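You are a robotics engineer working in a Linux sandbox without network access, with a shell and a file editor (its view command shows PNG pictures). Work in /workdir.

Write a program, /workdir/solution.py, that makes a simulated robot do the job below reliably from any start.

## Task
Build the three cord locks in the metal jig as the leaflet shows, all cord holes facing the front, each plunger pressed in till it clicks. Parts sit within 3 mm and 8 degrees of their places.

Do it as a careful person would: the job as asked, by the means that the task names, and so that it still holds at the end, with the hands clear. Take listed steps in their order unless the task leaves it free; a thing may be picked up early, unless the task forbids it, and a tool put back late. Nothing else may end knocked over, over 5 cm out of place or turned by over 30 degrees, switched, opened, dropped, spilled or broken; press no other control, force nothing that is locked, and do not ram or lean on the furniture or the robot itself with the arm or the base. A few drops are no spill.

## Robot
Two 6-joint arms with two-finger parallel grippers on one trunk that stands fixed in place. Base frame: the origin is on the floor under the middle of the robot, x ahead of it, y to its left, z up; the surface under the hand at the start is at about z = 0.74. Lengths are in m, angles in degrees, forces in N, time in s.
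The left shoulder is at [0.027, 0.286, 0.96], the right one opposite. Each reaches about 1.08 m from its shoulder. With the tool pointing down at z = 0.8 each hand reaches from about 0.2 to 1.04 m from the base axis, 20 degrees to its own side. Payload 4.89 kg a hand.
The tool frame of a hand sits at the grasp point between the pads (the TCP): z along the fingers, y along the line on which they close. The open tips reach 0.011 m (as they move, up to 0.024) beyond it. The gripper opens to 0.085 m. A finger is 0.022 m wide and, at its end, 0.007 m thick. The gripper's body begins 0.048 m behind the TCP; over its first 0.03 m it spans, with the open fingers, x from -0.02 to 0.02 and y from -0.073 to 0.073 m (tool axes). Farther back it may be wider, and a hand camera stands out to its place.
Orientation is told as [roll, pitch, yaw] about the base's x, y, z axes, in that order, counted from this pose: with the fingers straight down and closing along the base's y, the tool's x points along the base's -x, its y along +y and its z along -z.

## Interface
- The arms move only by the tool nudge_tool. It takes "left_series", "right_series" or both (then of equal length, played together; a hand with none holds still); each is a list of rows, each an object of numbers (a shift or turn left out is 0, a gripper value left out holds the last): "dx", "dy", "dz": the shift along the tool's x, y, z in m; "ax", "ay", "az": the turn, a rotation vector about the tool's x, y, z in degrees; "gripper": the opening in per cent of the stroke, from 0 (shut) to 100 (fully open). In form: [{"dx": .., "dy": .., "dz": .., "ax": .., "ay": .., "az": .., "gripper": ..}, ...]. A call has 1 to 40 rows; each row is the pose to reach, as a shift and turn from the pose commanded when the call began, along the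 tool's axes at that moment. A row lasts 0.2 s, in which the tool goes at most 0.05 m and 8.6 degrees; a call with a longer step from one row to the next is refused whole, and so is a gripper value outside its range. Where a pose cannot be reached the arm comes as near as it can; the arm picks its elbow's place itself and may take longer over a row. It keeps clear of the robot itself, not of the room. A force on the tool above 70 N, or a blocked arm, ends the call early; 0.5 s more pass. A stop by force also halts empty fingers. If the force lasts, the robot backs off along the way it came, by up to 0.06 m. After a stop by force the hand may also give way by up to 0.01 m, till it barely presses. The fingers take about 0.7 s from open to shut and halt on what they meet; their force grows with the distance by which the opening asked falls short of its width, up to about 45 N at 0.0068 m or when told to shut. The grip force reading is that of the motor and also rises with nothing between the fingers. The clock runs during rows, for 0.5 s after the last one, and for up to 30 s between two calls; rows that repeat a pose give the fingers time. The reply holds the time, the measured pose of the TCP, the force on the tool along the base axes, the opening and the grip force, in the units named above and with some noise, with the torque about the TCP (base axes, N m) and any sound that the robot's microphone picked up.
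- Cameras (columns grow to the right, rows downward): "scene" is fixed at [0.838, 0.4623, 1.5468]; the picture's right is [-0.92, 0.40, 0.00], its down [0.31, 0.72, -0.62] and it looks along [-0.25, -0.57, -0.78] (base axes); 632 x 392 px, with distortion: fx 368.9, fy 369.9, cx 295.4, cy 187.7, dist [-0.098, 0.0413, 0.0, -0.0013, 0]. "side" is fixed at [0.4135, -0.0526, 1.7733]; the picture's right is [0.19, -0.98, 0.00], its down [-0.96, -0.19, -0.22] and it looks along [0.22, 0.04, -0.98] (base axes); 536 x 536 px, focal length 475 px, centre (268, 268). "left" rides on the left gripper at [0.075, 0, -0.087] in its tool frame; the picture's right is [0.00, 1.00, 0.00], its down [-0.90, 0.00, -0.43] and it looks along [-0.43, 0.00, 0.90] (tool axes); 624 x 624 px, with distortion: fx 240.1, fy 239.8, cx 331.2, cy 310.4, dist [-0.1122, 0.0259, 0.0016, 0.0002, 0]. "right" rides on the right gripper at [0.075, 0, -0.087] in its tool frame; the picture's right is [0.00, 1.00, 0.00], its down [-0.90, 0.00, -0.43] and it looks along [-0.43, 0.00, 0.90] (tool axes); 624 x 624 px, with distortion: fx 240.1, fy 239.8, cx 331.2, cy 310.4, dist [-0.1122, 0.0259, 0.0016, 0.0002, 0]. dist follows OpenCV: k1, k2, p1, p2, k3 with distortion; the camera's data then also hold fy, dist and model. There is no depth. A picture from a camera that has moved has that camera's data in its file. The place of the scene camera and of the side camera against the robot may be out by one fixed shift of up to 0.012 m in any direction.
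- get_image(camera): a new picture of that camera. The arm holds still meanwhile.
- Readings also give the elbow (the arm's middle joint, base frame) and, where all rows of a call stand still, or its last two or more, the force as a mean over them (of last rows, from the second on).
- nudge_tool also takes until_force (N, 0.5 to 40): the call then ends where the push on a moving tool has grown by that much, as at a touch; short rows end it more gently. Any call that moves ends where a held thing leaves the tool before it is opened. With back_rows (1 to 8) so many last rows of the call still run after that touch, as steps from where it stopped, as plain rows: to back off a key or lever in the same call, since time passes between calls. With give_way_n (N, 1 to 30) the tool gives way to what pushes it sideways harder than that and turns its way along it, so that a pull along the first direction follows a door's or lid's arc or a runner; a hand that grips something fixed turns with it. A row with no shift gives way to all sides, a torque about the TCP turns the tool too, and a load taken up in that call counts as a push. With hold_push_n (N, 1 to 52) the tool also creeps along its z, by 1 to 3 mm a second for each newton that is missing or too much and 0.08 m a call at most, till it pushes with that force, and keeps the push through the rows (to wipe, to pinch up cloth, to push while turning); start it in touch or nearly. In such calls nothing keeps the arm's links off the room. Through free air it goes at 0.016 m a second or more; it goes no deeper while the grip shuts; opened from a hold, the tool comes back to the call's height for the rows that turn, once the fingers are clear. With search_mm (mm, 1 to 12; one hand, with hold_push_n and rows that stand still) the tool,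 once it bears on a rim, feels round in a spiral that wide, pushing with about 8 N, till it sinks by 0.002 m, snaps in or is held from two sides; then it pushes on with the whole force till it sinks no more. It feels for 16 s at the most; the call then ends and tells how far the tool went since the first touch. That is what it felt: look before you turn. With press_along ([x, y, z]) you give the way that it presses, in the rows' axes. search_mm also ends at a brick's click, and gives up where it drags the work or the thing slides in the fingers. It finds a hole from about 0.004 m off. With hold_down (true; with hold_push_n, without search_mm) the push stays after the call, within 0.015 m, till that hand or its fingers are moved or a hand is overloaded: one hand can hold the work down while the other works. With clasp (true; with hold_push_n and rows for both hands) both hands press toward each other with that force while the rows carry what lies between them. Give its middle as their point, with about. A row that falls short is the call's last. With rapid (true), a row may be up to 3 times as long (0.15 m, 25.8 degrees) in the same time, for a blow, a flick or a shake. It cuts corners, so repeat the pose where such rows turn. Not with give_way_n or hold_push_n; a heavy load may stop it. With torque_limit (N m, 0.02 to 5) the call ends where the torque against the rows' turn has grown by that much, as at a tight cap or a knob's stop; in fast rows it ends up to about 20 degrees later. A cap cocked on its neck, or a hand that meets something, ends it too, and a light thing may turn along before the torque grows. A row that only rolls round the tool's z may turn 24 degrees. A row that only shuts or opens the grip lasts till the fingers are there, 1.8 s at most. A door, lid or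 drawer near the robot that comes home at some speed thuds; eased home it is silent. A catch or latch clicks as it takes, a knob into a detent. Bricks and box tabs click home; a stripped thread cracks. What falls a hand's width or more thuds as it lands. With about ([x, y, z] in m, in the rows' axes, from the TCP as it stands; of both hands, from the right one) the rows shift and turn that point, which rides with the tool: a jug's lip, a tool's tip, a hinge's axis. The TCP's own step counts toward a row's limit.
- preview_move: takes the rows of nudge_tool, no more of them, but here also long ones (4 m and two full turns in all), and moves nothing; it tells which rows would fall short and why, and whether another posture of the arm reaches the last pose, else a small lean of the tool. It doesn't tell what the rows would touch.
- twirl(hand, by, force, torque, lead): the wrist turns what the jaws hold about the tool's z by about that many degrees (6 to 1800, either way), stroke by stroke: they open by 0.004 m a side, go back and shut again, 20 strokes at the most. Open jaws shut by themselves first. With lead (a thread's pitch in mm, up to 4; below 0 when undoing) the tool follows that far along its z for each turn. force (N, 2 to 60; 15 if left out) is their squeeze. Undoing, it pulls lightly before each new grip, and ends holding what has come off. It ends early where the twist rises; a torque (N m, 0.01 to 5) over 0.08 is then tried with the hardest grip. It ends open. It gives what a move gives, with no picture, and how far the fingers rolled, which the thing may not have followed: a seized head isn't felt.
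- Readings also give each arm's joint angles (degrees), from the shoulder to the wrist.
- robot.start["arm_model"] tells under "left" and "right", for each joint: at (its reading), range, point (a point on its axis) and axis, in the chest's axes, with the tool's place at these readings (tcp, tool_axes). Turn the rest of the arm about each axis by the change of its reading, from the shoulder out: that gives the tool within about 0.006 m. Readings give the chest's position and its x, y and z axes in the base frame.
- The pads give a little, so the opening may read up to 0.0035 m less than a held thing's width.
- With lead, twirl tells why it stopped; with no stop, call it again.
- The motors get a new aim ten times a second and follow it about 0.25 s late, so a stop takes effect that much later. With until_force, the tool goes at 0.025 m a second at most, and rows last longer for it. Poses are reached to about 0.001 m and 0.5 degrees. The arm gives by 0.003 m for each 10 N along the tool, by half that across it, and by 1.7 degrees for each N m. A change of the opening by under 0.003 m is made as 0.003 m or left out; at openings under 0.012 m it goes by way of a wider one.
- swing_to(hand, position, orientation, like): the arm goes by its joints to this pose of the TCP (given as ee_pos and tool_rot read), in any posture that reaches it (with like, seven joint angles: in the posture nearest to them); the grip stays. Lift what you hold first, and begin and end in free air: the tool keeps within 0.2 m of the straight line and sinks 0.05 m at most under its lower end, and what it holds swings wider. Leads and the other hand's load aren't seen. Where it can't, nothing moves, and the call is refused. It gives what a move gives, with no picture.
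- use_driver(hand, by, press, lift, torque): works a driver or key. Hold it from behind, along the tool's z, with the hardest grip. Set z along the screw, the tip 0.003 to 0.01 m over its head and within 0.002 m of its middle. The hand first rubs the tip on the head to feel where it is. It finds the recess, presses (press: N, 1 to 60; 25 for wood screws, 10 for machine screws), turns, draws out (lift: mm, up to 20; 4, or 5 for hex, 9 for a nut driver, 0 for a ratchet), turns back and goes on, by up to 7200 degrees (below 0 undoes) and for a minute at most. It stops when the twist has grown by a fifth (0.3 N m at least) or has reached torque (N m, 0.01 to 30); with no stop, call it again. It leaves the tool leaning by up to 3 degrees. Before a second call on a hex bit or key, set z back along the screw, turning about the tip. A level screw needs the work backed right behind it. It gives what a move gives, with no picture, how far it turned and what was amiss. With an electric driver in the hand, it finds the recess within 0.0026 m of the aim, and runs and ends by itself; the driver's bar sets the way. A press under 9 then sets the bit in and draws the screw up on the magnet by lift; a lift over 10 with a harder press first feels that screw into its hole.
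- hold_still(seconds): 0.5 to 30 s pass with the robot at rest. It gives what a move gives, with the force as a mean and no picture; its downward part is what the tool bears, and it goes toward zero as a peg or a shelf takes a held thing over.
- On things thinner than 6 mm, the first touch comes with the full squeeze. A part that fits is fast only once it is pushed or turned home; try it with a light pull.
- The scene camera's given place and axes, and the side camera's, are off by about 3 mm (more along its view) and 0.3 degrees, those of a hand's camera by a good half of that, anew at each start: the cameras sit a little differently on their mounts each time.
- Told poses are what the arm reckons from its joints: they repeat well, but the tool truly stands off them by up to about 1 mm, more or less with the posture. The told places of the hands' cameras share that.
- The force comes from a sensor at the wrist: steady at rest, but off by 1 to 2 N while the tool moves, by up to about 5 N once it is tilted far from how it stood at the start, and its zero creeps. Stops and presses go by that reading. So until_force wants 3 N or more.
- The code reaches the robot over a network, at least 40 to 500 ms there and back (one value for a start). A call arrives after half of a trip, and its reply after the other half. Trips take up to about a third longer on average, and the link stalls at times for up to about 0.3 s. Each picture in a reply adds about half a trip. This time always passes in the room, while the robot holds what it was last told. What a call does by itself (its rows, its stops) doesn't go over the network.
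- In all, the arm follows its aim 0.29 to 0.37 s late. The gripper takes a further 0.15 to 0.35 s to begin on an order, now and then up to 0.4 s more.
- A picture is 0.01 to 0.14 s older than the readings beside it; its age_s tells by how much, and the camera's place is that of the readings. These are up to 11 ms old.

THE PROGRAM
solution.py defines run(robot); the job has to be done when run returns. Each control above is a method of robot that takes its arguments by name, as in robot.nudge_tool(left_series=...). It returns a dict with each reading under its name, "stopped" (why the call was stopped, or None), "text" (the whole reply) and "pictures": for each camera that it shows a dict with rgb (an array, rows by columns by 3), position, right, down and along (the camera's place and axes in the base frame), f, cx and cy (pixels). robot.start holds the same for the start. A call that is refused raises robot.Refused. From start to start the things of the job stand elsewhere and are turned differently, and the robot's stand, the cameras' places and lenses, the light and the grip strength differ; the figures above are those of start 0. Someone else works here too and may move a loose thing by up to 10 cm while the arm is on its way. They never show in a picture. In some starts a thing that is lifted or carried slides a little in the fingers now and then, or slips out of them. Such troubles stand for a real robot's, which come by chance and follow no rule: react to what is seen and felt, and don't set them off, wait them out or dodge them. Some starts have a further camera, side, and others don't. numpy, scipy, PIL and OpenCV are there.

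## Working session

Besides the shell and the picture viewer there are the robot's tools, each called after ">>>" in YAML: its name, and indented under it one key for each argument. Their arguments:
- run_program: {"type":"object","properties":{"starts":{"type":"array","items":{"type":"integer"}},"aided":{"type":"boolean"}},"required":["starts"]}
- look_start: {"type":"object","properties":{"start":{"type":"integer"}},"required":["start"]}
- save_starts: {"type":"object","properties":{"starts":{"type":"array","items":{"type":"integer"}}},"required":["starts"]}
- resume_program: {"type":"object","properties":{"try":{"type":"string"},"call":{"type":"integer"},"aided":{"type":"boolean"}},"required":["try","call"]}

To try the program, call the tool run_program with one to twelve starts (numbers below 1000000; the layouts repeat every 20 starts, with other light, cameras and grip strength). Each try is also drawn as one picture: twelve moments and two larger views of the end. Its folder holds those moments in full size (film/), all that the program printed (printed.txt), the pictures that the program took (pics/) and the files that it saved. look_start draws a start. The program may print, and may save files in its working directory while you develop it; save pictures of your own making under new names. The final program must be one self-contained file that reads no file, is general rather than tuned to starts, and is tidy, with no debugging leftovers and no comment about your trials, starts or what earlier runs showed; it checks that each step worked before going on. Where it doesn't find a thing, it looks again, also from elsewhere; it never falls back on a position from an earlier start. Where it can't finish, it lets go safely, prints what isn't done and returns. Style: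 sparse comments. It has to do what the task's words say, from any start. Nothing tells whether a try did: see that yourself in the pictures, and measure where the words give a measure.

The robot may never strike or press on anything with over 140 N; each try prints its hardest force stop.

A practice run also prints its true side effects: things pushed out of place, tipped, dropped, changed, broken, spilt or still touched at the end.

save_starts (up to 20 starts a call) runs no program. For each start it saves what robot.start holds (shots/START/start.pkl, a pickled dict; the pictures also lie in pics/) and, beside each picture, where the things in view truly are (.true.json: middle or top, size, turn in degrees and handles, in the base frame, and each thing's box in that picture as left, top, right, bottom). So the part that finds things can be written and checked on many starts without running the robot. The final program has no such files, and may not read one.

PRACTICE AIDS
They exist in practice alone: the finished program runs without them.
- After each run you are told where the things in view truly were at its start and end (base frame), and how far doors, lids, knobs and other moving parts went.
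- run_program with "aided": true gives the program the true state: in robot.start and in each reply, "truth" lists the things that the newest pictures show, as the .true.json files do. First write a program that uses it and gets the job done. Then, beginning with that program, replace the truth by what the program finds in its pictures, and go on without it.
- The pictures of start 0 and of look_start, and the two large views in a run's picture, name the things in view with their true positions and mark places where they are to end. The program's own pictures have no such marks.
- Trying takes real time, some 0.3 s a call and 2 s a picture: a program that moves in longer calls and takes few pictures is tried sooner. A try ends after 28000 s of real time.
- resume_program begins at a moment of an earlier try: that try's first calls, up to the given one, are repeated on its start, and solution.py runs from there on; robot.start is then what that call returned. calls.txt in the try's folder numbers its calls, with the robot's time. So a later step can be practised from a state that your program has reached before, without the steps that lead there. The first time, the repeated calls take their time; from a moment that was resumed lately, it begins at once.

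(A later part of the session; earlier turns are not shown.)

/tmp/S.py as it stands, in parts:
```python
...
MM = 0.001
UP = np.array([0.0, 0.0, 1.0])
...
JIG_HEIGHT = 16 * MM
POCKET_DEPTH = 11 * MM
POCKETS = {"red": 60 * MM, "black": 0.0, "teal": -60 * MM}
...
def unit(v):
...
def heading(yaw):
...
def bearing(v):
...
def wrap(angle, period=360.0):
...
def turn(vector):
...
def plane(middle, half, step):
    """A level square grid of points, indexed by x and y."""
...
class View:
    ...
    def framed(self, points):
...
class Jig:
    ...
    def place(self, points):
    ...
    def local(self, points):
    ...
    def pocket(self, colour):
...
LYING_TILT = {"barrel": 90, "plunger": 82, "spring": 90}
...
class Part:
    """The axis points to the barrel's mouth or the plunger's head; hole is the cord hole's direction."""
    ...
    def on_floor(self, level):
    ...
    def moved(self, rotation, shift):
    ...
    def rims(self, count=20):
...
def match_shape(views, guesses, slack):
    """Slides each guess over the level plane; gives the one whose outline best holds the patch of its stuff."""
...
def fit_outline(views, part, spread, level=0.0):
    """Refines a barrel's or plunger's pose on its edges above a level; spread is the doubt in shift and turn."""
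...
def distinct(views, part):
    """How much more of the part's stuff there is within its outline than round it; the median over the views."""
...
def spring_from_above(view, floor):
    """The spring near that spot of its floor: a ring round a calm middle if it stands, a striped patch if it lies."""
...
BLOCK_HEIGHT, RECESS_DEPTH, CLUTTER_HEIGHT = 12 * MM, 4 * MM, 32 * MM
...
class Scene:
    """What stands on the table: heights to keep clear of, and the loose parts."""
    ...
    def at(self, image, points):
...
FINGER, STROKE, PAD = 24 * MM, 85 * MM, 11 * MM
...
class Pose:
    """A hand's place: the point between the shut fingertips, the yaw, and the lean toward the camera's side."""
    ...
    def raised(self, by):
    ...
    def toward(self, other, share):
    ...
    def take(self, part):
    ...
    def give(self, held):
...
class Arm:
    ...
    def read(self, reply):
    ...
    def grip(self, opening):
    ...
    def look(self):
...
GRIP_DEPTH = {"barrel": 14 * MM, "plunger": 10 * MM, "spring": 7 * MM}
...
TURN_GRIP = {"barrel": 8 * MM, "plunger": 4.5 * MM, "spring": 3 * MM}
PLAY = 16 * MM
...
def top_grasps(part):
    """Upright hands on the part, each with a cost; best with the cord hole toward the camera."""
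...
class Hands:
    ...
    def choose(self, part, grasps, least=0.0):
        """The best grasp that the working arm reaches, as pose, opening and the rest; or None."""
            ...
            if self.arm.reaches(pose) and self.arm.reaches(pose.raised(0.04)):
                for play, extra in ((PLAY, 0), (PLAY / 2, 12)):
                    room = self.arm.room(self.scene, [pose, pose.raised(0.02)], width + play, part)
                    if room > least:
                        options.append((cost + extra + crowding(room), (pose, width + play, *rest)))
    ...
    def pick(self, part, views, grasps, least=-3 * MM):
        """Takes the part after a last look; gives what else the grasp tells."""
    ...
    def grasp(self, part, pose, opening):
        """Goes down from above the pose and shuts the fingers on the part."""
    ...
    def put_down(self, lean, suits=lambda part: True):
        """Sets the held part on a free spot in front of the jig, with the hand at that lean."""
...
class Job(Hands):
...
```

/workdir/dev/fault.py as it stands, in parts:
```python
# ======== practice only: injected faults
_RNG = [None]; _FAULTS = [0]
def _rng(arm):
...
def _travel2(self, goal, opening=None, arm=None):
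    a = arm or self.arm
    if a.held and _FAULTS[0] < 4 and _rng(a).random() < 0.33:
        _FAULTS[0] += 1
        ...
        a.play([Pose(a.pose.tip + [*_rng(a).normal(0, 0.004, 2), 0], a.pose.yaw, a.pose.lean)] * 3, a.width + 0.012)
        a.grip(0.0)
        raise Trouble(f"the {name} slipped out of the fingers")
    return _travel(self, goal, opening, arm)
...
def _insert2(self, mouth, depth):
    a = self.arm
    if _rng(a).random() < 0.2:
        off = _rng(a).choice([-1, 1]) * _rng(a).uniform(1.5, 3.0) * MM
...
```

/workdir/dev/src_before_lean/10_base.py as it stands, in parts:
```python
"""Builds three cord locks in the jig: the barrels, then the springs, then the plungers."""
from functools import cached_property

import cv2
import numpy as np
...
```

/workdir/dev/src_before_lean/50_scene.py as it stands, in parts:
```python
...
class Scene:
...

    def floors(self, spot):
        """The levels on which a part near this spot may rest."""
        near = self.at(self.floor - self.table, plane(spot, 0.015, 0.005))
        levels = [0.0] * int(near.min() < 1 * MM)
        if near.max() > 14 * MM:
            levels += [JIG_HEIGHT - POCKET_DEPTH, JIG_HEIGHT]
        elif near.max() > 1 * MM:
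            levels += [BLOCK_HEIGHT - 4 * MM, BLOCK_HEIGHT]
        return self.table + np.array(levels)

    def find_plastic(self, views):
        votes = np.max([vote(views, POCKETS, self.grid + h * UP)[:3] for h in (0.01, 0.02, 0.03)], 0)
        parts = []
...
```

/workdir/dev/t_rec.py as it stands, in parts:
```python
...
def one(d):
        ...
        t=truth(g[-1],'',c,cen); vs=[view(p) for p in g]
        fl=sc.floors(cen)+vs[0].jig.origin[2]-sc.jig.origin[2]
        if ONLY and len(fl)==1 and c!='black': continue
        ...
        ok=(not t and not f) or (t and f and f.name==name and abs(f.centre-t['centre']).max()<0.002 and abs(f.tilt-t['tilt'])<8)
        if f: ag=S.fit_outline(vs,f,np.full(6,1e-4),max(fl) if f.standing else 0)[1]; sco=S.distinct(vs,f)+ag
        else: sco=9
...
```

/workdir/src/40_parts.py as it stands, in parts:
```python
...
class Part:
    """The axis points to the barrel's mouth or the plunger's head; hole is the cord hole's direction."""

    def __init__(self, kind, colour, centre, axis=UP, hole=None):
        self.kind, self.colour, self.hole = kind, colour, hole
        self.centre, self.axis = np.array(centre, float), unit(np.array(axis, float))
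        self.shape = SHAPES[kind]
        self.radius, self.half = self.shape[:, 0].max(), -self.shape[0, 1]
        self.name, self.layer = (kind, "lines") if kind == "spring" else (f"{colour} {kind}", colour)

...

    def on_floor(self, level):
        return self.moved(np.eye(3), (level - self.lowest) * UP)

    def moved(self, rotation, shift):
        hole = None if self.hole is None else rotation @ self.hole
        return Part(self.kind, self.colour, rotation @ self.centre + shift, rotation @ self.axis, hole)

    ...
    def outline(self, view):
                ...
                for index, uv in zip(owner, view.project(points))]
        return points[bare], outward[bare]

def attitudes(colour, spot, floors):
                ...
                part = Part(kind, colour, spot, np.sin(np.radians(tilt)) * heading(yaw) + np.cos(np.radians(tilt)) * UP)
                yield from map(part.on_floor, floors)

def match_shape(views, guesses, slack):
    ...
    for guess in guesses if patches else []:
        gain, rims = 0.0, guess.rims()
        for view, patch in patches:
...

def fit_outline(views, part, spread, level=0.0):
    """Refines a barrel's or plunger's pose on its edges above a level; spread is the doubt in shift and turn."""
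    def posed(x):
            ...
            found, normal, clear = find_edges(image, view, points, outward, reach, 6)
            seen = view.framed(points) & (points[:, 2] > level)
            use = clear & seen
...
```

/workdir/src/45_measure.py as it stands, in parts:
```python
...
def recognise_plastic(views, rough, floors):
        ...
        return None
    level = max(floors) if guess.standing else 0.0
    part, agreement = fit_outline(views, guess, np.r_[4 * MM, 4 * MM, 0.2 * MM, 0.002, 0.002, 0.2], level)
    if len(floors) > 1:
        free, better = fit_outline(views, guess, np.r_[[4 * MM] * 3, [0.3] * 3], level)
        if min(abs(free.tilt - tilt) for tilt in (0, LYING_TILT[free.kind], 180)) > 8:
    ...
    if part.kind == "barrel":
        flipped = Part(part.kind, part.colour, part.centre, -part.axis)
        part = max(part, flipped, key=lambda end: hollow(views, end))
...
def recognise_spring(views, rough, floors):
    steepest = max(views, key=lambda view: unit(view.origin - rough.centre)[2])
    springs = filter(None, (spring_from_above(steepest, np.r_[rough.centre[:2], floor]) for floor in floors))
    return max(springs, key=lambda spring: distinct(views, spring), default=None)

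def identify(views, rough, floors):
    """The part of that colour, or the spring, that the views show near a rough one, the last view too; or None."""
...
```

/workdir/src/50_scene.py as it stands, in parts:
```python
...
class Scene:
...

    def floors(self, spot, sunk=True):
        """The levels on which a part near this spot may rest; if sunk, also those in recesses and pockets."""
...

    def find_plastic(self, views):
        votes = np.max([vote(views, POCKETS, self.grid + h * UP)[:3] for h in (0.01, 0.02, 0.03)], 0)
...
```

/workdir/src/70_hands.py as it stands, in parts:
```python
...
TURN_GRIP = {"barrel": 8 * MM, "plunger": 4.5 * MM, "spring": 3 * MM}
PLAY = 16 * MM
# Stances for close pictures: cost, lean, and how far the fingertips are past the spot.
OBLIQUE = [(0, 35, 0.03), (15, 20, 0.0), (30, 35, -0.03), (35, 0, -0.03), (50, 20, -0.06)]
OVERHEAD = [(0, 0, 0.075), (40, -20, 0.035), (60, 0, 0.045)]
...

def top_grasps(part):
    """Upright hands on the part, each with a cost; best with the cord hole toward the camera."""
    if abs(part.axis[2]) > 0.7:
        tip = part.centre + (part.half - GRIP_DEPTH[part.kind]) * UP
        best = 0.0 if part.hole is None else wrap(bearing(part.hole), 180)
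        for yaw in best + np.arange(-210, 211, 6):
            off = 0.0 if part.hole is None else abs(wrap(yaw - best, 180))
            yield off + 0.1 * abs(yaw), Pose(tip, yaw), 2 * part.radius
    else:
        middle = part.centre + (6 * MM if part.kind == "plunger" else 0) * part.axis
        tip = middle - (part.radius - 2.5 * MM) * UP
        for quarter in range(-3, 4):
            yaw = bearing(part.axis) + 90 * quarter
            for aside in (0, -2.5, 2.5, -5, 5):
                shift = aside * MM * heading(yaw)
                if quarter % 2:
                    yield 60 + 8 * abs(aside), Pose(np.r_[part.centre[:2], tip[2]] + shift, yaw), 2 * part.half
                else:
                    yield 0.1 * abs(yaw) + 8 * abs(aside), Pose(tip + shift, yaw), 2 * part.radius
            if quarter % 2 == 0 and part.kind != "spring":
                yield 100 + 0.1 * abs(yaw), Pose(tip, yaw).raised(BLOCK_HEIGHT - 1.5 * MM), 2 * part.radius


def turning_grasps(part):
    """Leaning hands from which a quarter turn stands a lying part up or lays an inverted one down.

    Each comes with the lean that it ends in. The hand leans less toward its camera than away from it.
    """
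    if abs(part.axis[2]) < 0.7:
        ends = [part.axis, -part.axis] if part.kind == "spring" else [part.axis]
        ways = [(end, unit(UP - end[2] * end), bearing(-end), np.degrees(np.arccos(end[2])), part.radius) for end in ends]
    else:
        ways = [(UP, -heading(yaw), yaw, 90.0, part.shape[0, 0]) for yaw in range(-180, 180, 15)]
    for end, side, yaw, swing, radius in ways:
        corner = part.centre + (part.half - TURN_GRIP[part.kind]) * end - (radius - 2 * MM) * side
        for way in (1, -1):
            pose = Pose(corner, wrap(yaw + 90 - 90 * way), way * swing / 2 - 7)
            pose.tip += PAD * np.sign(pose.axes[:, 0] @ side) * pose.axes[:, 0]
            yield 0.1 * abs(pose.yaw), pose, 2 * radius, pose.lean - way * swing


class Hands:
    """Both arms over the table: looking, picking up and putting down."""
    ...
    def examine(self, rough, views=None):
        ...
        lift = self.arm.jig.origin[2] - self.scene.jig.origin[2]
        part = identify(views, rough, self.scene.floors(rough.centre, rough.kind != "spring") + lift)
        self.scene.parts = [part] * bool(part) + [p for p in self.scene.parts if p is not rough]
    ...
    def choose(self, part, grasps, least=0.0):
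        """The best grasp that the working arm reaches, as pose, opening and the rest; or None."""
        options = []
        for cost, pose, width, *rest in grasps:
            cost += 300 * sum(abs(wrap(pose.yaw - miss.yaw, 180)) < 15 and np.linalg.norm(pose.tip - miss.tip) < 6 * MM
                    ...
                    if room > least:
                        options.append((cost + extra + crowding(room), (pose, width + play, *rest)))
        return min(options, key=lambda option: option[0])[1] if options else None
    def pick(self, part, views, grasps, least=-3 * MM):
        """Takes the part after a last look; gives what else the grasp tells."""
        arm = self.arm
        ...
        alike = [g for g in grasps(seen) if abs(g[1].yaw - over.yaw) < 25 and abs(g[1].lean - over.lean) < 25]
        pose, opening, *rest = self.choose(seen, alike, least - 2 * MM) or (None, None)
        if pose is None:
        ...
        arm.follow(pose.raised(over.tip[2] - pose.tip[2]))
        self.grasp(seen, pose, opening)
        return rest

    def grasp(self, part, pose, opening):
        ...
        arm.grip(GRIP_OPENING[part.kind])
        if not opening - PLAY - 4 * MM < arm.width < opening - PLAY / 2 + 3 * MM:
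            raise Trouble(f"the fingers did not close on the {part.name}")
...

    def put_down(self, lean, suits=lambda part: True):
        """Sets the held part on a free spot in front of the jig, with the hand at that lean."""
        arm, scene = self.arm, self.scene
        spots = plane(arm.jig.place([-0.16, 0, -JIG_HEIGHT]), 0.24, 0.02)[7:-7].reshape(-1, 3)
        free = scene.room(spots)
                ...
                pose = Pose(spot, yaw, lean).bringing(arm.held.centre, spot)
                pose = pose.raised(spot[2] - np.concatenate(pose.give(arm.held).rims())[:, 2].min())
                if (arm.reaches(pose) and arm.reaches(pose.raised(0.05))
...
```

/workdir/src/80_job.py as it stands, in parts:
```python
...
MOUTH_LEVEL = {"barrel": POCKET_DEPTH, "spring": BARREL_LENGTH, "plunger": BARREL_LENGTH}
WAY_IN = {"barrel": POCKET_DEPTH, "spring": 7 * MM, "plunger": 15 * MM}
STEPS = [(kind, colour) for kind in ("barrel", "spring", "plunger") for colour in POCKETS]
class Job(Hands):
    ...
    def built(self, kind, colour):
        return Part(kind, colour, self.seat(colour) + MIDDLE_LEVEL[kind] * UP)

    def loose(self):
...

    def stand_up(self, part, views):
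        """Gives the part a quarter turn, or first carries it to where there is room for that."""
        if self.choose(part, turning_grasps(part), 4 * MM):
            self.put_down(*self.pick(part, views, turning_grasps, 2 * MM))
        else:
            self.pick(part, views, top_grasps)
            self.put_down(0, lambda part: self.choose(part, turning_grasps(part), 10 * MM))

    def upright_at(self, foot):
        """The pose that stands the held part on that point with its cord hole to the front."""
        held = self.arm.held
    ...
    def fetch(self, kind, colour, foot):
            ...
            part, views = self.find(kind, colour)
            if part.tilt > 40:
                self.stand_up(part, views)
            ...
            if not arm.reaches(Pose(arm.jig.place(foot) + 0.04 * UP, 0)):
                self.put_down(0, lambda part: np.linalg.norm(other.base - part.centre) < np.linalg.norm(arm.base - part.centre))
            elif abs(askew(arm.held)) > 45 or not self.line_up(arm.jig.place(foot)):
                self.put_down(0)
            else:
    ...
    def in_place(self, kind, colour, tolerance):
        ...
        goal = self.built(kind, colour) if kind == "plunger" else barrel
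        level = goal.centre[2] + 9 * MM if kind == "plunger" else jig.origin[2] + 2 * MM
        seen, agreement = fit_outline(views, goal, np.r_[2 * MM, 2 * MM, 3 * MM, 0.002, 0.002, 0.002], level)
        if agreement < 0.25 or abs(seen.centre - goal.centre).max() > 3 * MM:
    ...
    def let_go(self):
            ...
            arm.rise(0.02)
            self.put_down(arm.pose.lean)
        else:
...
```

```bash
cd /workdir && python - <<'E'
import sys; sys.path.insert(0,'dev')
from ed import *
s=open('src/45_measure.py').read(); s=s[:s.index('def identify')]+'''def still_there(view, part):
    """Whether a picture shows the part's patch, or else its edges, at its place."""
    patch = match_shape([view], [part], 6 * MM)
    if patch and np.linalg.norm(patch.centre - part.centre) < 3.5 * MM:
        return True
    if part.kind == "spring":
        return False
    edges, agreement = fit_outline([view], part, np.r_[4 * MM, 4 * MM, 0.2 * MM, [0.002] * 3])
    return agreement > 0.5 and np.linalg.norm(edges.centre - part.centre) < 2 * MM


def identify(views, rough, floors):
    """The part of that colour, or the spring, that the views show near a rough one, the last view too; or None."""
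    part = views and (recognise_spring if rough.kind == "spring" else recognise_plastic)(views, rough, floors)
    return part if part and distinct(views, part) > 0.3 and still_there(views[-1], part) else None
'''
open('src/45_measure.py','w').write(s)

between(70,'def top_grasps','class Hands','''def top_grasps(part):
    """Upright hands on the part, each with a cost and the width that it grips; best with the cord hole in view."""
    if abs(part.axis[2]) > 0.98:
        tip = part.centre + (part.half - GRIP_DEPTH[part.kind]) * UP
        best = 0.0 if part.hole is None else wrap(bearing(part.hole), 180)
        for yaw in best + np.arange(-210, 211, 6):
            off = 0.0 if part.hole is None else abs(wrap(yaw - best, 180))
            for aside in ASIDE if part.kind == "spring" else [0]:
                yield off + 0.1 * abs(yaw) + 8 * abs(aside), Pose(tip + aside * MM * heading(yaw), yaw), 2 * part.radius
        return
    middle = part.centre + 6 * MM * part.axis * (part.kind == "plunger")
    deepest = max(middle[2] - 8 * MM, part.lowest + 2.5 * MM)
    for rise, aside in product([0, 2] if part.kind == "spring" else [0, 4, 7.5, 10.5], ASIDE):
        cost = rise ** 2 + 8 * abs(aside)
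        for yaw in bearing(part.axis) + np.arange(-180, 181, 180):
            tip = np.r_[middle[:2], deepest + rise * MM] + aside * MM * heading(yaw)
            yield cost + 0.1 * abs(yaw), Pose(tip, yaw), 2 * part.radius
        if abs(part.axis[2]) < 0.2 and rise < 8:
            for yaw, skew in product(bearing(part.axis) + np.arange(-270, 271, 180), (0, -10, 10)):
                tip = np.r_[part.centre[:2], deepest + rise * MM] + aside * MM * heading(yaw)
                yield cost + 60 + 3 * abs(skew), Pose(tip, yaw + skew), 2 * part.half


def turning_grasps(part):
    """Leaning hands from which a turn stands a lying part up or lays an inverted one down.

    The hand leans less toward its camera than away from it.
    """
    if part.tilt > 170:
        ways = [(UP, -heading(yaw), yaw, 90.0, part.shape[0, 0]) for yaw in range(-180, 180, 15)]
    else:
        ends = [end for end in [part.axis, -part.axis][:1 + (part.kind == "spring")] if -0.15 < end[2] < 0.999]
        ways = [(end, unit(UP - end[2] * end), bearing(-end), np.degrees(np.arccos(end[2])), part.radius) for end in ends]
    for end, side, yaw, swing, radius in ways:
        corner = part.centre + (part.half - TURN_GRIP[part.kind]) * end - (radius - 2 * MM) * side
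        for way in (1, -1):
            pose = Pose(corner, wrap(yaw + 90 - 90 * way), way * swing / 2 - 7)
            pose.tip += PAD * np.sign(pose.axes[:, 0] @ side) * pose.axes[:, 0]
            yield 0.1 * abs(pose.yaw), pose, 2 * radius


def resting_lean(held):
    """The hand's lean at which the held part comes to stand, or else to lie, with the fingers off the table."""
    def cost(lean):
        part = Pose(np.zeros(3), 0, lean).give(held)
        rests = {0: 0, LYING_TILT[part.kind]: 8, 180: 0 if part.kind == "spring" else 16}
        scrape = max(0.0, part.lowest + 1 * MM + PAD * abs(np.sin(np.radians(lean))))
        return min(abs(part.tilt - tilt) + extra for tilt, extra in rests.items()) + 0.05 * abs(lean) + 20 * scrape / MM
    return min(range(-57, 47), key=cost)


''')
sub(70,'PLAY = 16 * MM\n','PLAY = 16 * MM\nASIDE = [0, -2.5, 2.5, -5, 5, -7.5, 7.5]\n')
sub(10,'from functools import cached_property\n','from functools import cached_property\nfrom itertools import product\n')
sub(70,'''as pose, opening and the rest; or None."""''','''as pose and opening; or None."""''')
sub(70,'for cost, pose, width, *rest in grasps:','for cost, pose, width in grasps:')
sub(70,'(pose, width + play, *rest)))','(pose, width + play)))')
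sub(70,'"""Takes the part after a last look; gives what else the grasp tells."""','"""Takes the part after a last look."""')
sub(70,'pose, opening, *rest = self.choose','pose, opening = self.choose')
sub(70,'''        self.grasp(seen, pose, opening)
        return rest
''','''        self.grasp(seen, pose, opening)
''')
sub(70,'''        if not opening - PLAY - 4 * MM < arm.width < opening - PLAY / 2 + 3 * MM:''','''        if not 2 * part.shape[0, 0] - 4 * MM < arm.width < opening - PLAY / 2 + 3 * MM:''')
sub(70,'''    def put_down(self, lean, suits=lambda part: True):
        """Sets the held part on a free spot in front of the jig, with the hand at that lean."""
        arm, scene = self.arm, self.scene
''','''    def put_down(self, suits=lambda part: True):
        """Sets the held part on a free spot in front of the jig."""
        arm, scene, lean = self.arm, self.scene, resting_lean(self.arm.held)
''')
sub(70,'pose = pose.raised(spot[2] - np.concatenate(pose.give(arm.held).rims())[:, 2].min())','pose = pose.raised(spot[2] - pose.give(arm.held).lowest)')
between(80,'    def stand_up','    def upright_at','''    def stand_up(self, part, views):
        """Turns the part toward upright, or first carries it to where there is room for that."""
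        if self.choose(part, turning_grasps(part), 4 * MM):
            self.pick(part, views, turning_grasps, 2 * MM)
            self.put_down()
        else:
            self.pick(part, views, top_grasps)
            self.put_down(lambda part: part.standing or self.choose(part, turning_grasps(part), 10 * MM))

''')
sub(80,'if part.tilt > 40:','if not part.standing:')
sub(80,'self.put_down(0, lambda part: np','self.put_down(lambda part: np')
s=open('src/80_job.py').read().replace('self.put_down(0)','self.put_down()').replace('self.put_down(arm.pose.lean)','self.put_down()'); open('src/80_job.py','w').write(s)
E
cat > dev/t_lean.py <<'E'
import sys; sys.path.insert(0,'/workdir/dev')
from data import *
for kind,tilts in (('barrel',(0,15,30,55,90,180)),('plunger',(0,20,55,82,110,145,180)),('spring',(0,90))):
    for t in tilts:
        p=S.Part(kind,'red',[0,0,0],[np.sin(np.radians(t)),0,np.cos(np.radians(t))]).on_floor(0)
        out=[]
        for gen in (S.turning_grasps,S.top_grasps):
            g=sorted([x for x in gen(p) if abs(x[1].yaw)<185],key=lambda x:x[0])
            g=g[:2] if gen is S.turning_grasps else g[:1]+[x for x in g if x[2]==2*p.half][:1]
            for c,pose,w in g:
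                h=pose.take(p); l=S.resting_lean(h); q=S.Pose([0,0,0],0,l).give(h)
                out.append('%s y%d l%d z%.0f ->l%d t%d'%(gen.__name__[:3],pose.yaw,pose.lean,1e3*(pose.tip[2]-S.PAD*abs(np.sin(np.radians(pose.lean)))),l,q.tilt))
        print(kind,t,' | '.join(out))
E
python dev/t_lean.py
```

```text
barrel 0 top y0 l0 z19 ->l0 t0
barrel 15 tur y0 l-14 z25 ->l0 t0 | tur y-180 l0 z25 ->l-14 t0 | top y0 l0 z11 ->l15 t0
barrel 30 tur y0 l-21 z23 ->l8 t0 | tur y-180 l7 z23 ->l-22 t0 | top y0 l0 z12 ->l30 t0
barrel 55 tur y0 l-34 z16 ->l20 t0 | tur y-180 l20 z16 ->l-34 t0 | top y0 l0 z10 ->l46 t8
barrel 90 tur y0 l-52 z2 ->l38 t0 | tur y-180 l38 z2 ->l-52 t0 | top y0 l0 z3 ->l0 t90 | top y-90 l0 z3 ->l0 t90
barrel 180 tur y0 l-52 z8 ->l38 t89 | tur y0 l38 z11 ->l-52 t90 | top y0 l0 z19 ->l0 t180
plunger 0 top y0 l0 z20 ->l0 t0
plunger 20 tur y0 l-16 z24 ->l3 t0 | tur y-180 l2 z24 ->l-17 t0 | top y0 l0 z14 ->l20 t0
plunger 55 tur y0 l-34 z14 ->l20 t0 | tur y-180 l20 z14 ->l-34 t0 | top y0 l0 z10 ->l46 t8
plunger 82 tur y0 l-48 z3 ->l34 t0 | tur y-180 l34 z3 ->l-48 t0 | top y0 l0 z2 ->l0 t82 | top y-90 l0 z2 ->l0 t82
plunger 110 top y0 l0 z4 ->l42 t68
plunger 145 top y0 l0 z5 ->l-14 t159
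plunger 180 tur y0 l-52 z8 ->l46 t82 | tur y0 l38 z11 ->l-57 t85 | top y0 l0 z20 ->l0 t180
spring 0 top y0 l0 z7 ->l0 t0
spring 90 tur y0 l-52 z2 ->l-52 t90 | tur y0 l38 z2 ->l38 t90 | top y0 l0 z2 ->l0 t90 | top y-90 l0 z2 ->l0 t90
```

```bash
cd /workdir && grep -h "put_down" runs/01[0-5]*/log.txt | grep "feel_down" | cut -c1-175 | tr -s ' ' | awk '{$1="";$2="";$3="";$4="";$5=""; print}' | sed 's/{.*//' | sort | awk '{print}' | grep -v "lean -\?0\.[0-9] " | head -30; grep -n "IDENT.*spring" runs/014_start97/log.txt | cut -c1-120 | tail -8
```

```text
     held=black barrel tip [474.2 90.2 756.8] yaw -0.1 lean -52.0 err [0.1 0.6 3.8] w 22.0 F [-0.3 1.6 1.2] 
     held=black barrel tip [475.6 89.3 758.3] yaw -0.1 lean 38.2 err [ 0.1 -0.3 3.6] w 22.0 F [2.2 2.1 2.9] 
     held=black barrel tip [478.5 90. 751.2] yaw -0.2 lean -52.1 err [0.5 0.4 4.1] w 20.7 F [-0.3 1.4 1.1] 
     held=black barrel tip [502.9 219.4 755.2] yaw -0.2 lean -51.9 err [-0.3 -0.6 3.8] w 22.1 F [ 2.1 -0.6 -0.8] 
     held=black barrel tip [503.3 219.6 757.3] yaw -0.2 lean -51.7 err [0.2 0.2 4.4] w 22.0 F [-0.6 -1.8 2.1] 
     held=black barrel tip [506.4 219.8 757.8] yaw 30.1 lean 38.2 err [ 0.2 -0.3 2.5] w 22.1 F [ 0.8 -0.3 0.9] 
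     held=black barrel tip [625.1 160.8 757.9] yaw -30.0 lean -52.1 err [ 0.2 -0.2 3.5] w 22.1 F [ 2. -0.3 1.4] 
     held=black barrel tip [625.9 160.2 755.7] yaw -30.1 lean -52.1 err [-0. -0.2 1.3] w 22.0 F [-0.6 -0.1 3. ] 
     held=red barrel tip [476.9 20.7 758. ] yaw 0.0 lean 38.0 err [0.5 0.6 3.1] w 21.6 F [-1. 1. 0.2] 
     held=red barrel tip [526.4 110.6 758.6] yaw 0.1 lean 38.2 err [0.8 0.2 4.2] w 22.0 F [-1.3 0. 1.8] 
     held=red plunger tip [ 395.5 -218.3 757.3] yaw -59.7 lean 34.0 err [-0.3 -0.1 1.9] w 19.2 F [-1.1 -1.7 2.3] 
     held=red plunger tip [ 395.6 -218.3 758.1] yaw -60.2 lean 34.0 err [0.1 0.5 1.9] w 19.2 F [-1.6 1. 1.9] 
     held=red plunger tip [ 414.9 -170.3 756.3] yaw -0.6 lean -48.1 err [-0.1 0.1 2.9] w 19.2 F [0.1 1.7 1.5] 
     held=red plunger tip [ 415.9 -169.1 757.4] yaw 0.0 lean -47.2 err [0.3 0.2 2.3] w 19.7 F [-5. -2.8 3.8] 
     held=red plunger tip [ 476.1 -199.3 759.3] yaw -29.8 lean 34.1 err [-0.3 -0.3 3.8] w 19.4 F [ 2.2 -2.4 -0.7] 
     held=red plunger tip [ 476.5 -130.6 756.4] yaw 0.1 lean -47.9 err [-0.1 0.1 2. ] w 19.6 F [-2.5 -0.7 1.6] 
     held=red plunger tip [ 477.7 -130.9 756.8] yaw -0.1 lean -47.3 err [ 0.4 -0.5 1.1] w 19.5 F [-0.9 0.7 -0.8] 
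     held=red plunger tip [ 584.6 -219.3 759.1] yaw 0.0 lean 34.0 err [-0.1 -0.1 2.8] w 19.2 F [-0.2 0.7 0.7] 
     held=red plunger tip [ 585.1 -220.2 759.4] yaw 0.1 lean 33.8 err [0.3 0.1 3.3] w 19.1 F [ 1.2 -1.1 -0.4] 
     held=red plunger tip [ 604.8 -320.6 757.8] yaw 0.3 lean -47.0 err [-0.3 0. 3.6] w 19.0 F [0.8 1.2 2.4] 
     held=red plunger tip [ 605.7 -319.3 756.3] yaw -0.2 lean -46.9 err [-0.1 -0.2 1.8] w 19.2 F [2.5 0. 1. ] 
     held=red plunger tip [494.8 -98.4 758.3] yaw -30.3 lean 34.1 err [0.1 0.3 1.9] w 19.1 F [-1.6 -1.2 1.2] 
     held=red plunger tip [523.7 -60.3 757.7] yaw -0.2 lean 34.3 err [0.2 0.1 1.4] w 19.5 F [-0.6 -0.2 6.5] 
     held=red plunger tip [524.6 -59.8 758.9] yaw 0.0 lean 34.3 err [-0.2 0.1 2.9] w 19.2 F [-1.6 1. 1.1] 
     held=red plunger tip [525.6 -61.1 759.2] yaw 0.1 lean 34.0 err [ 0.5 -0.5 3.4] w 19.5 F [-0.1 -0.8 0.4] 
     held=red plunger tip [526. 9.4 757.4] yaw 0.0 lean -47.8 err [0.5 0.3 3. ] w 19.2 F [ 2.6 0.6 -0.9] 
     held=red plunger tip [526.3 20.3 756.9] yaw -59.9 lean -47.7 err [ 0.1 -0.1 2.8] w 19.5 F [ 1.8 -3.6 0.1] 
     held=red plunger tip [526.8 10.5 755. ] yaw -0.5 lean -48.0 err [0.5 0.2 1.9] w 19.1 F [ 1.2 -1.3 0.3] 
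     held=red plunger tip [575.1 -10.4 757.6] yaw -0.4 lean -47.2 err [ 0.2 -0.4 3.3] w 19.5 F [-2.5 -0.8 -0.7] 
     held=red plunger tip [576.2 -10.5 756.5] yaw -0.3 lean -47.9 err [-0.2 0.5 3.5] w 19.2 F [-0.9 0.5 1.5] 
127:IDENT p66 spring -> ('spring', array([669.7, -87.6, 746.9]), 90, False)
129:IDENT p67 spring -> ('spring', array([669.7, -87.6, 746.9]), 90, False)
141:IDENT p69 spring -> ('spring', array([625.8, -29.5, 747.9]), 0, False)
143:IDENT p70 spring -> ('spring', array([625.8, -29.5, 747.9]), 0, False)
161:IDENT p75 spring -> ('spring', array([807.7,  61.5, 747.3]), 0, False)
163:IDENT p76 spring -> ('spring', array([807.7,  61.5, 747.3]), 0, False)
180:IDENT p81 spring -> ('spring', array([801.4, -72.2, 747.9]), 0, False)
182:IDENT p82 spring -> ('spring', array([801.4, -72.2, 747.9]), 0, False)
```

```bash
cd /workdir && sed -n 130,138p runs/014_start97/log.txt | cut -c1-165 | tr -s ' '; grep -h "put_down" runs/01[0-5]*/log.txt | grep "feel_down" | grep spring | cut -c1-165 | tr -s ' '
```

```text
 370.0 p67 r follow<pick<stand_up<fetch rows2 held=None tip [670.2 -90.5 781.3] yaw 93.6 lean -52.1 err [ 0.3 -0.1 -0.4] w 85.3 F [ 3.2 -3.4 1.3] 
 372.1 p67 r grip<grasp<pick<stand_up rows3 held=None tip [670.2 -90.6 781.2] yaw 93.6 lean -52.1 err [ 0. -0.1 -0.1] w 27.9 F [ 3.3 -3. 1.5] 
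 375.3 p67 r feel_down<grasp<pick<stand_up rows11 held=None tip [669.3 -90.2 751.7] yaw 95.0 lean -51.9 err [-0.6 0.1 0.1] w 27.9 F [ 3.2 -2.8 1.1] {'until_force'
 377.8 p67 r grip<grasp<pick<stand_up rows3 held=None tip [669.3 -90.2 751.9] yaw 95.0 lean -51.9 err [0. 0. 0.2] w 11.9 F [ 3.2 -3.1 1. ] 
 379.2 p67 r follow<rise<put_down<stand_up rows2 held=spring tip [669.7 -90.3 766.6] yaw 94.9 lean -51.7 err [ 0.4 -0. -0.3] w 11.9 F [ 2.3 -3.1 0.6] 
 386.7 p67 r follow<travel<put_down<stand_up rows33 held=spring tip [620.5 -30.3 757.5] yaw 0.3 lean 37.9 err [-0.5 0.2 0.1] w 11.9 F [ 0.2 -0.8 -1.1] 
 389.6 p67 r feel_down<put_down<stand_up<fetch rows12 held=spring tip [621.6 -30.3 747.6] yaw -0.2 lean 38.1 err [0.6 0.2 5.2] w 11.9 F [ 0.1 -0.4 -0.5] {'until_forc
 391.3 p67 r grip<release<put_down<stand_up rows3 held=None tip [621.5 -30.3 747.6] yaw -0.2 lean 38.1 err [-0.1 0. 0. ] w 22.1 F [-0.3 -0.9 -1.3] 
 392.8 p67 r follow<rise<release<put_down rows3 held=None tip [621.2 -30.4 776.9] yaw -0.2 lean 38.1 err [-0.3 -0.1 -0.7] w 22.1 F [ 0. -0.5 -1.4] 
 279.3 p46 r feel_down<put_down<fetch<install rows12 held=spring tip [620.8 -29.8 746.8] yaw -0.1 lean 38.0 err [-0. 0.4 6.2] w 11.9 F [-0.3 0. 0.8] {'until_fo
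 492.9 p74 l feel_down<put_down<fetch<install rows12 held=spring tip [626.4 -32.9 748.7] yaw -89.7 lean -52.0 err [ 0.1 -0.1 9.5] w 11.9 F [-0.2 0.6 -2.3] {'until_
 276.5 p51 r feel_down<put_down<stand_up<fetch rows12 held=spring tip [621.3 -30.5 746.7] yaw 0.0 lean 37.9 err [-0.2 -0. 6.3] w 11.5 F [ 0.2 0.4 -0.2] {'until_fo
 389.6 p67 r feel_down<put_down<stand_up<fetch rows12 held=spring tip [621.6 -30.3 747.6] yaw -0.2 lean 38.1 err [0.6 0.2 5.2] w 11.9 F [ 0.1 -0.4 -0.5] {'until_forc
 610.4 p131 r feel_down<put_down<stand_up<fetch rows12 held=spring tip [470.7 40.1 747.1] yaw 0.2 lean 37.9 err [ 0.2 -0. 6.3] w 12.1 F [-0.5 -0.1 0.7] {'until_f
```

```bash
cd /workdir && export OMP_NUM_THREADS=1 OPENBLAS_NUM_THREADS=1; python - <<'E'
import sys; sys.path.insert(0,'dev')
from ed import *
between(70,'def resting_lean','class Hands','''def resting_lean(held):
    """The hand's lean at which the held part comes to stand, or else to lie."""
    rests = {0: 0, LYING_TILT[held.kind]: 8, 180: 0 if held.kind == "spring" else 16}

    def cost(lean):
        tilt = Pose(np.zeros(3), 0, lean).give(held).tilt
        return min(abs(tilt - rest) + extra for rest, extra in rests.items()) + 0.05 * abs(lean)
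    return min(range(-57, 47), key=cost)


''')
sub(70,'pose = pose.raised(spot[2] - pose.give(arm.held).lowest)','pose = pose.raised(spot[2] - min(pose.give(arm.held).lowest, pose.tip[2] - PAD * abs(pose.axes[2, 0])))')
E
python dev/t_lean.py | tail -4; cat > dev/t_sj.py <<'E'
import sys; sys.path.insert(0,'/workdir/dev')
from t_scene import *
d=runs('015*111')[0]; G=list(surveys(d)); sc=None; ims=[]
for k,g in enumerate([G[0]]+G[-7:-3]):
    vs=[view(p) for p in g]; sc=S.Scene(vs,vs[-1].jig,sc)
    print(g[0]['file'],[(q.name,(q.centre*1e3).astype(int).tolist()) for q in sc.parts if abs(q.centre[0]-0.59)<0.06])
    if k in (0,2):
        for v in vs:
            if v.framed(np.array([0.576,0.013,0.762])) and np.linalg.norm(v.origin-[0.576,0.013,0.762])<0.28: ims.append(crop(v,np.array([0.576,0.013,0.762]),0.04,150))
        ims+=[ims[-1]*0]*(-len(ims)%8)
sheet(ims,'v/sj.png',8)
E
python dev/t_sj.py
```

```text
plunger 145 top y0 l0 z5 ->l-35 t180
plunger 180 tur y0 l-52 z8 ->l46 t82 | tur y0 l38 z11 ->l-57 t85 | top y0 l0 z20 ->l0 t180
spring 0 top y0 l0 z7 ->l0 t0
spring 90 tur y0 l-52 z2 ->l38 t0 | tur y0 l38 z2 ->l-52 t180 | top y0 l0 z2 ->l0 t90 | top y-90 l0 z2 ->l0 t90
015_start111/p013 [('red plunger', [627, -218, 763]), ('teal plunger', [572, -240, 763]), ('spring', [536, 136, 747])]
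015_start111/p158 [('red plunger', [627, -218, 762]), ('red plunger', [597, 79, 770]), ('black plunger', [595, 18, 770]), ('teal plunger', [572, -240, 762]), ('teal plunger', [595, -41, 770]), ('spring', [581, 7, 762]), ('spring', [604, -7, 762])]
015_start111/p181 [('red plunger', [627, -218, 762]), ('red plunger', [596, 78, 770]), ('black plunger', [595, 18, 770]), ('teal plunger', [572, -240, 762]), ('teal plunger', [595, -40, 770]), ('spring', [536, -309, 746])]
015_start111/p203 [('red plunger', [627, -218, 762]), ('red plunger', [596, 78, 770]), ('red plunger', [638, -238, 753]), ('black plunger', [595, 18, 770]), ('teal plunger', [573, -243, 764]), ('teal plunger', [595, -40, 770]), ('spring', [581, 7, 762])]
015_start111/p224 [('red plunger', [627, -218, 762]), ('red plunger', [597, 79, 770]), ('black plunger', [595, 18, 770]), ('teal plunger', [572, -240, 762]), ('teal plunger', [595, -41, 770]), ('spring', [581, 7, 762]), ('spring', [604, -7, 762])]
```

View /workdir/v/sj.png

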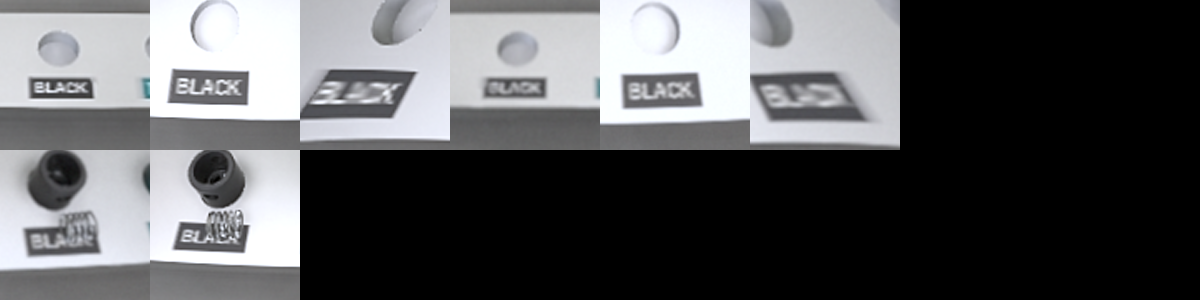

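```bash
cd /workdir && export OMP_NUM_THREADS=1 OPENBLAS_NUM_THREADS=1; python - <<'E'
import sys; sys.path.insert(0,'dev')
from ed import *
sub(40,'''    """The axis points to the barrel's mouth or the plunger's head; hole is the cord hole's direction."""

    def __init__(self, kind, colour, centre, axis=UP, hole=None):
        self.kind, self.colour, self.hole = kind, colour, hole
''','''    """The axis points to the barrel's mouth or the plunger's head; hole is the cord hole's direction.

    A part that is sunk in something is hidden below the level of brim.
    """

    def __init__(self, kind, colour, centre, axis=UP, hole=None, brim=0.0):
        self.kind, self.colour, self.hole, self.brim = kind, colour, hole, brim
''')
sub(40,'''    def on_floor(self, level):
        return self.moved(np.eye(3), (level - self.lowest) * UP)
''','''    def on_floor(self, level, sunk=0.0):
        return Part(self.kind, self.colour, self.centre + (level - sunk - self.lowest) * UP, self.axis, brim=level * (sunk > 0))
''')
sub(40,'rotation @ self.axis, hole)','rotation @ self.axis, hole, self.brim)')
sub(40,'''        return points[bare], outward[bare]''','''        bare &= points[:, 2] > self.brim
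        return points[bare], outward[bare]''')
sub(40,'yield from map(part.on_floor, floors)','yield from (part.on_floor(*floor) for floor in floors)')
sub(40,'gain, rims = 0.0, guess.rims()','gain, rims = 0.0, [np.maximum(rim, [-np.inf, -np.inf, guess.brim]) for rim in guess.rims()]')
sub(40,'''def fit_outline(views, part, spread, level=0.0):
    """Refines a barrel's or plunger's pose on its edges above a level; spread is the doubt in shift and turn."""''','''def fit_outline(views, part, spread):
    """Refines a barrel's or plunger's pose on its edges; spread is the doubt in shift and turn."""''')
sub(40,'seen = view.framed(points) & (points[:, 2] > level)','seen = view.framed(points)')
sub(45,'''    level = max(floors) if guess.standing else 0.0
''','')
sub(45,'0.002, 0.002, 0.2], level)','0.002, 0.002, 0.2])')
sub(45,'[0.3] * 3], level)','[0.3] * 3])')
sub(45,'flipped = Part(part.kind, part.colour, part.centre, -part.axis)','flipped = Part(part.kind, part.colour, part.centre, -part.axis, brim=part.brim)')
sub(45,'np.r_[rough.centre[:2], floor]) for floor in floors))','np.r_[rough.centre[:2], level]) for level, sunk in floors if not sunk))')
between(50,'    def floors','    def find_plastic','''    def floors(self, spot):
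        """Where a part near this spot may rest: each a level, and the depth of a recess or pocket in it."""
        near = self.at(self.floor - self.table, plane(spot, 0.02, 0.005))
        floors = [(0.0, 0.0)] * int(near.min() < 1 * MM)
        if near.max() > 14 * MM:
            at_pocket = any(np.linalg.norm((spot - self.jig.pocket(colour))[:2]) < 0.022 for colour in POCKETS)
            floors += [(JIG_HEIGHT, 0.0)] + [(JIG_HEIGHT, POCKET_DEPTH)] * at_pocket
        elif near.max() > 1 * MM:
            floors += [(BLOCK_HEIGHT, 0.0), (BLOCK_HEIGHT, RECESS_DEPTH)]
        return np.array(floors) + [self.table, 0.0]

''')
sub(70,'self.scene.floors(rough.centre, rough.kind != "spring") + lift','self.scene.floors(rough.centre) + [lift, 0.0]')
sub(80,'''        return Part(kind, colour, self.seat(colour) + MIDDLE_LEVEL[kind] * UP)
''','''        seat = self.seat(colour)
        return Part(kind, colour, seat + MIDDLE_LEVEL[kind] * UP, brim=seat[2] + SHOWS_FROM[kind])
''')
sub(80,'WAY_IN = {','SHOWS_FROM = {"barrel": 13 * MM, "spring": BARREL_LENGTH, "plunger": 42 * MM}\nWAY_IN = {')
sub(80,'''        level = goal.centre[2] + 9 * MM if kind == "plunger" else jig.origin[2] + 2 * MM
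''','')
sub(80,'0.002, 0.002, 0.002], level)','0.002, 0.002, 0.002])')
sub('dev/t_rec.py',"fl=sc.floors(cen)+vs[0].jig.origin[2]-sc.jig.origin[2]","fl=sc.floors(cen)+[vs[0].jig.origin[2]-sc.jig.origin[2],0]")
sub('dev/t_rec.py',",max(fl) if f.standing else 0)",")")
E
cat > dev/t_sj2.py <<'E'
import sys; sys.path.insert(0,'/workdir/dev')
from data import *
ims=[]; T=np.array([0.576,0.013,0.762])
ps=list(pics(runs('015*111'),lambda p:'examine' in p['where'] and p['rough'][0]=='spring' and np.linalg.norm(p['rough'][2]-T)<0.015))
for a,b in zip(ps,ps[1:]):
    if int(b['file'][-3:])-int(a['file'][-3:])!=1: continue
    vs=[view(a),view(b)]; z=vs[0].jig.origin[2]
    s=S.spring_from_above(vs[1],np.r_[a['rough'][2][:2],z])
    print(b['file'],b['tip'],round(b['yaw']),round(b['lean']),s and (s.centre*1e3,s.axis,[round(float(S.distinct([v],s)),2) for v in vs],S.still_there(vs[1],s)))
    ims+=[crop(v,T,0.03,200,parts=[s] if s else [],layer=l) for v,l in ((vs[0],None),(vs[1],None),(vs[1],'lines'))]
sheet(ims,'v/sj.png',6)
E
python dev/t_sj2.py; python dev/t_sj.py | tail -2; python dev/t_rec.py '014*' '015*'
```

```text
015_start111/p155 [0.66 0.01 0.79] 0 0 (array([575.28,   8.38, 763.52]), array([0., 0., 1.]), [0.44, 0.52], True)
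015_start111/p174 [0.66 0.01 0.79] 0 0 (array([576.22,   9.12, 762.59]), array([0., 0., 1.]), [0.4, 0.61], False)
015_start111/p220 [0.66 0.01 0.79] 0 0 (array([575.82,   7.12, 763.52]), array([0., 0., 1.]), [0.26, 0.51], True)
015_start111/p240 [0.66 0.01 0.79] 0 0 (array([577.02,   9.52, 761.59]), array([-0.13,  0.99,  0.  ]), [0.24, 0.41], False)
015_start111/p203 [('red plunger', [627, -218, 762]), ('red barrel', [597, 78, 761]), ('red plunger', [638, -238, 753]), ('black barrel', [596, 18, 761]), ('teal plunger', [571, -240, 762]), ('teal barrel', [596, -40, 761]), ('spring', [581, 7, 762])]
015_start111/p224 [('red plunger', [627, -218, 762]), ('red barrel', [597, 78, 761]), ('black barrel', [596, 18, 761]), ('teal plunger', [572, -240, 762]), ('teal barrel', [596, -41, 761]), ('spring', [581, 7, 762]), ('spring', [604, -7, 762])]
014_start109/p122 4 2 teal plunger ([0.558, -0.235, 0.763], 0) ('teal plunger', [0.559, -0.2339, 0.7609], 0) 1.99 2.2
71 lowest scores [1.33, 1.37, 1.39, 1.52, 1.56, 1.57, 1.62, 1.63] time [1.6 2.2 2.7]
```

View /workdir/v/sj.png

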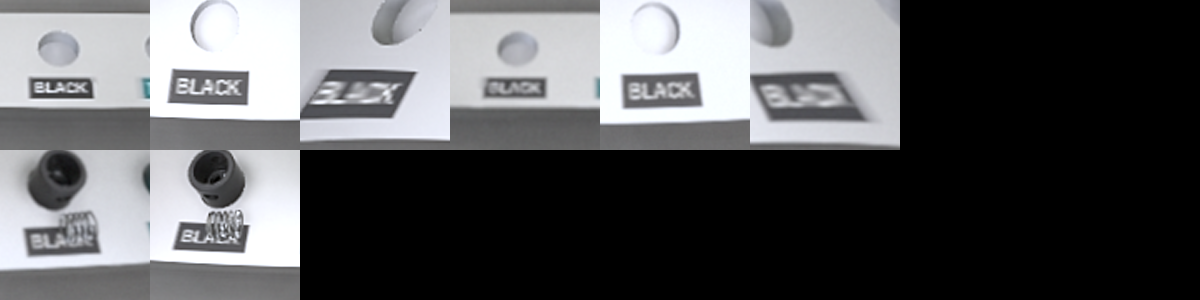

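```bash
cd /workdir && export OMP_NUM_THREADS=1 OPENBLAS_NUM_THREADS=1; python dev/t_sj2.py >/dev/null; cp v/sj.png v/sj2.png
```

```text
(no output)
```

View /workdir/v/sj2.png

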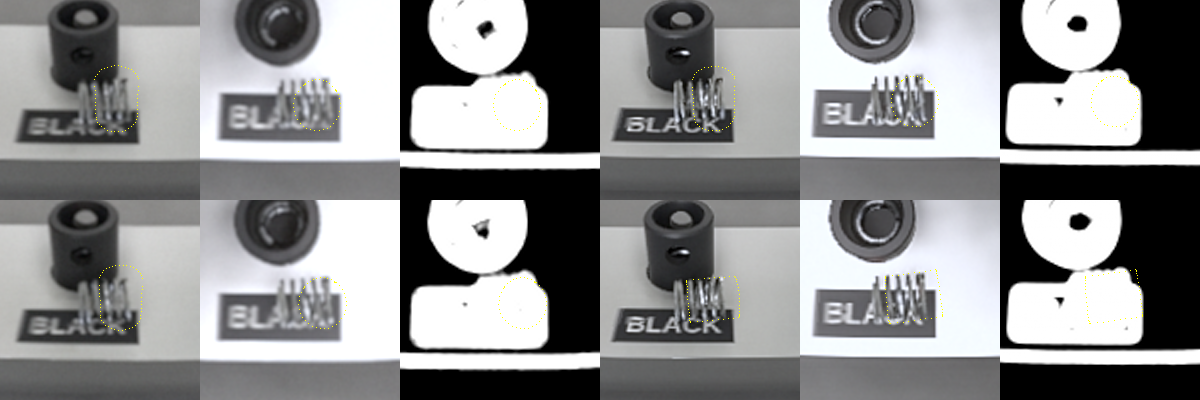

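```bash
cd /workdir && export OMP_NUM_THREADS=1 OPENBLAS_NUM_THREADS=1; python - <<'E'
import sys; sys.path.insert(0,'dev')
from ed import *
sub(45,'''    if part.kind == "spring":
        return False
    edges''','''    if part.kind == "spring":
        return distinct([view], part) > 0.35
    edges''')
sub(70,'''                for play, extra in ((PLAY, 0), (PLAY / 2, 12)):
                    room = self.arm.room(self.scene, [pose, pose.raised(0.02)], width + play, part)
''','''                shut = self.arm.room(self.scene, [pose], width, part)
                for play, extra in ((PLAY, 0), (PLAY / 2, 12)):
                    room = min(shut, self.arm.room(self.scene, [pose, pose.raised(0.02)], width + play, part))
''')
sub(80,'if not part.standing:','if not part.standing or kind == "spring" and part.lowest > self.scene.table + 6 * MM:')
s=open('dev/fault.py').read()
a=s.index('    if a.held and _FAULTS'); b=s.index('        a.grip(0.0)')
s=s[:a]+'''    if a.held and _FAULTS[0] < 5 and "line_up" in _where()[:2] + [_inspect.stack()[1].function] and _STEP[0] not in _HIT and _rng(a).random() < _P[a.held.kind]:
        _FAULTS[0] += 1; _HIT.append(_STEP[0])
        gap = np.linalg.norm((goal.tip - a.pose.tip)[:2])
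        back = max(0.0, _rng(a).uniform(-0.006, 0.03) if _rng(a).random() < 0.5 else _rng(a).uniform(0, 0.09))
        share = max(0.1, 1 - back / gap)
        stop = a.pose.toward(goal, share); stop.tip[2] = goal.tip[2] + _rng(a).uniform(0, 0.012) + min(back, 0.01)
        _travel(self, stop)
        name, a.held = a.held.name, None
        print("FAULT drop", name, np.round(a.jig.local(a.pose.tip) * 1e3), "p%d" % _N[0])
        on = (goal.tip - stop.tip) * [1, 1, 0]; on *= min(1, 0.012 / (np.linalg.norm(on) + 1e-9))
        a.play([Pose(a.pose.tip + on * k / 4, a.pose.yaw, a.pose.lean) for k in range(1, 5)], a.width + 0.012)
        a.rise(0.012)
'''+s[b:]
s=s.replace('_FAULTS = [0]','_FAULTS = [0]; _HIT = []; _P = {"barrel": 0.4, "spring": 0.6, "plunger": 0.8}').replace("        a.grip(0.0)\n","").replace('random() < 0.2:','random() < 0.12:')
open('dev/fault.py','w').write(s)
E
python dev/build.py dev/hook.py dev/fault.py
```

```text
(no output)
```

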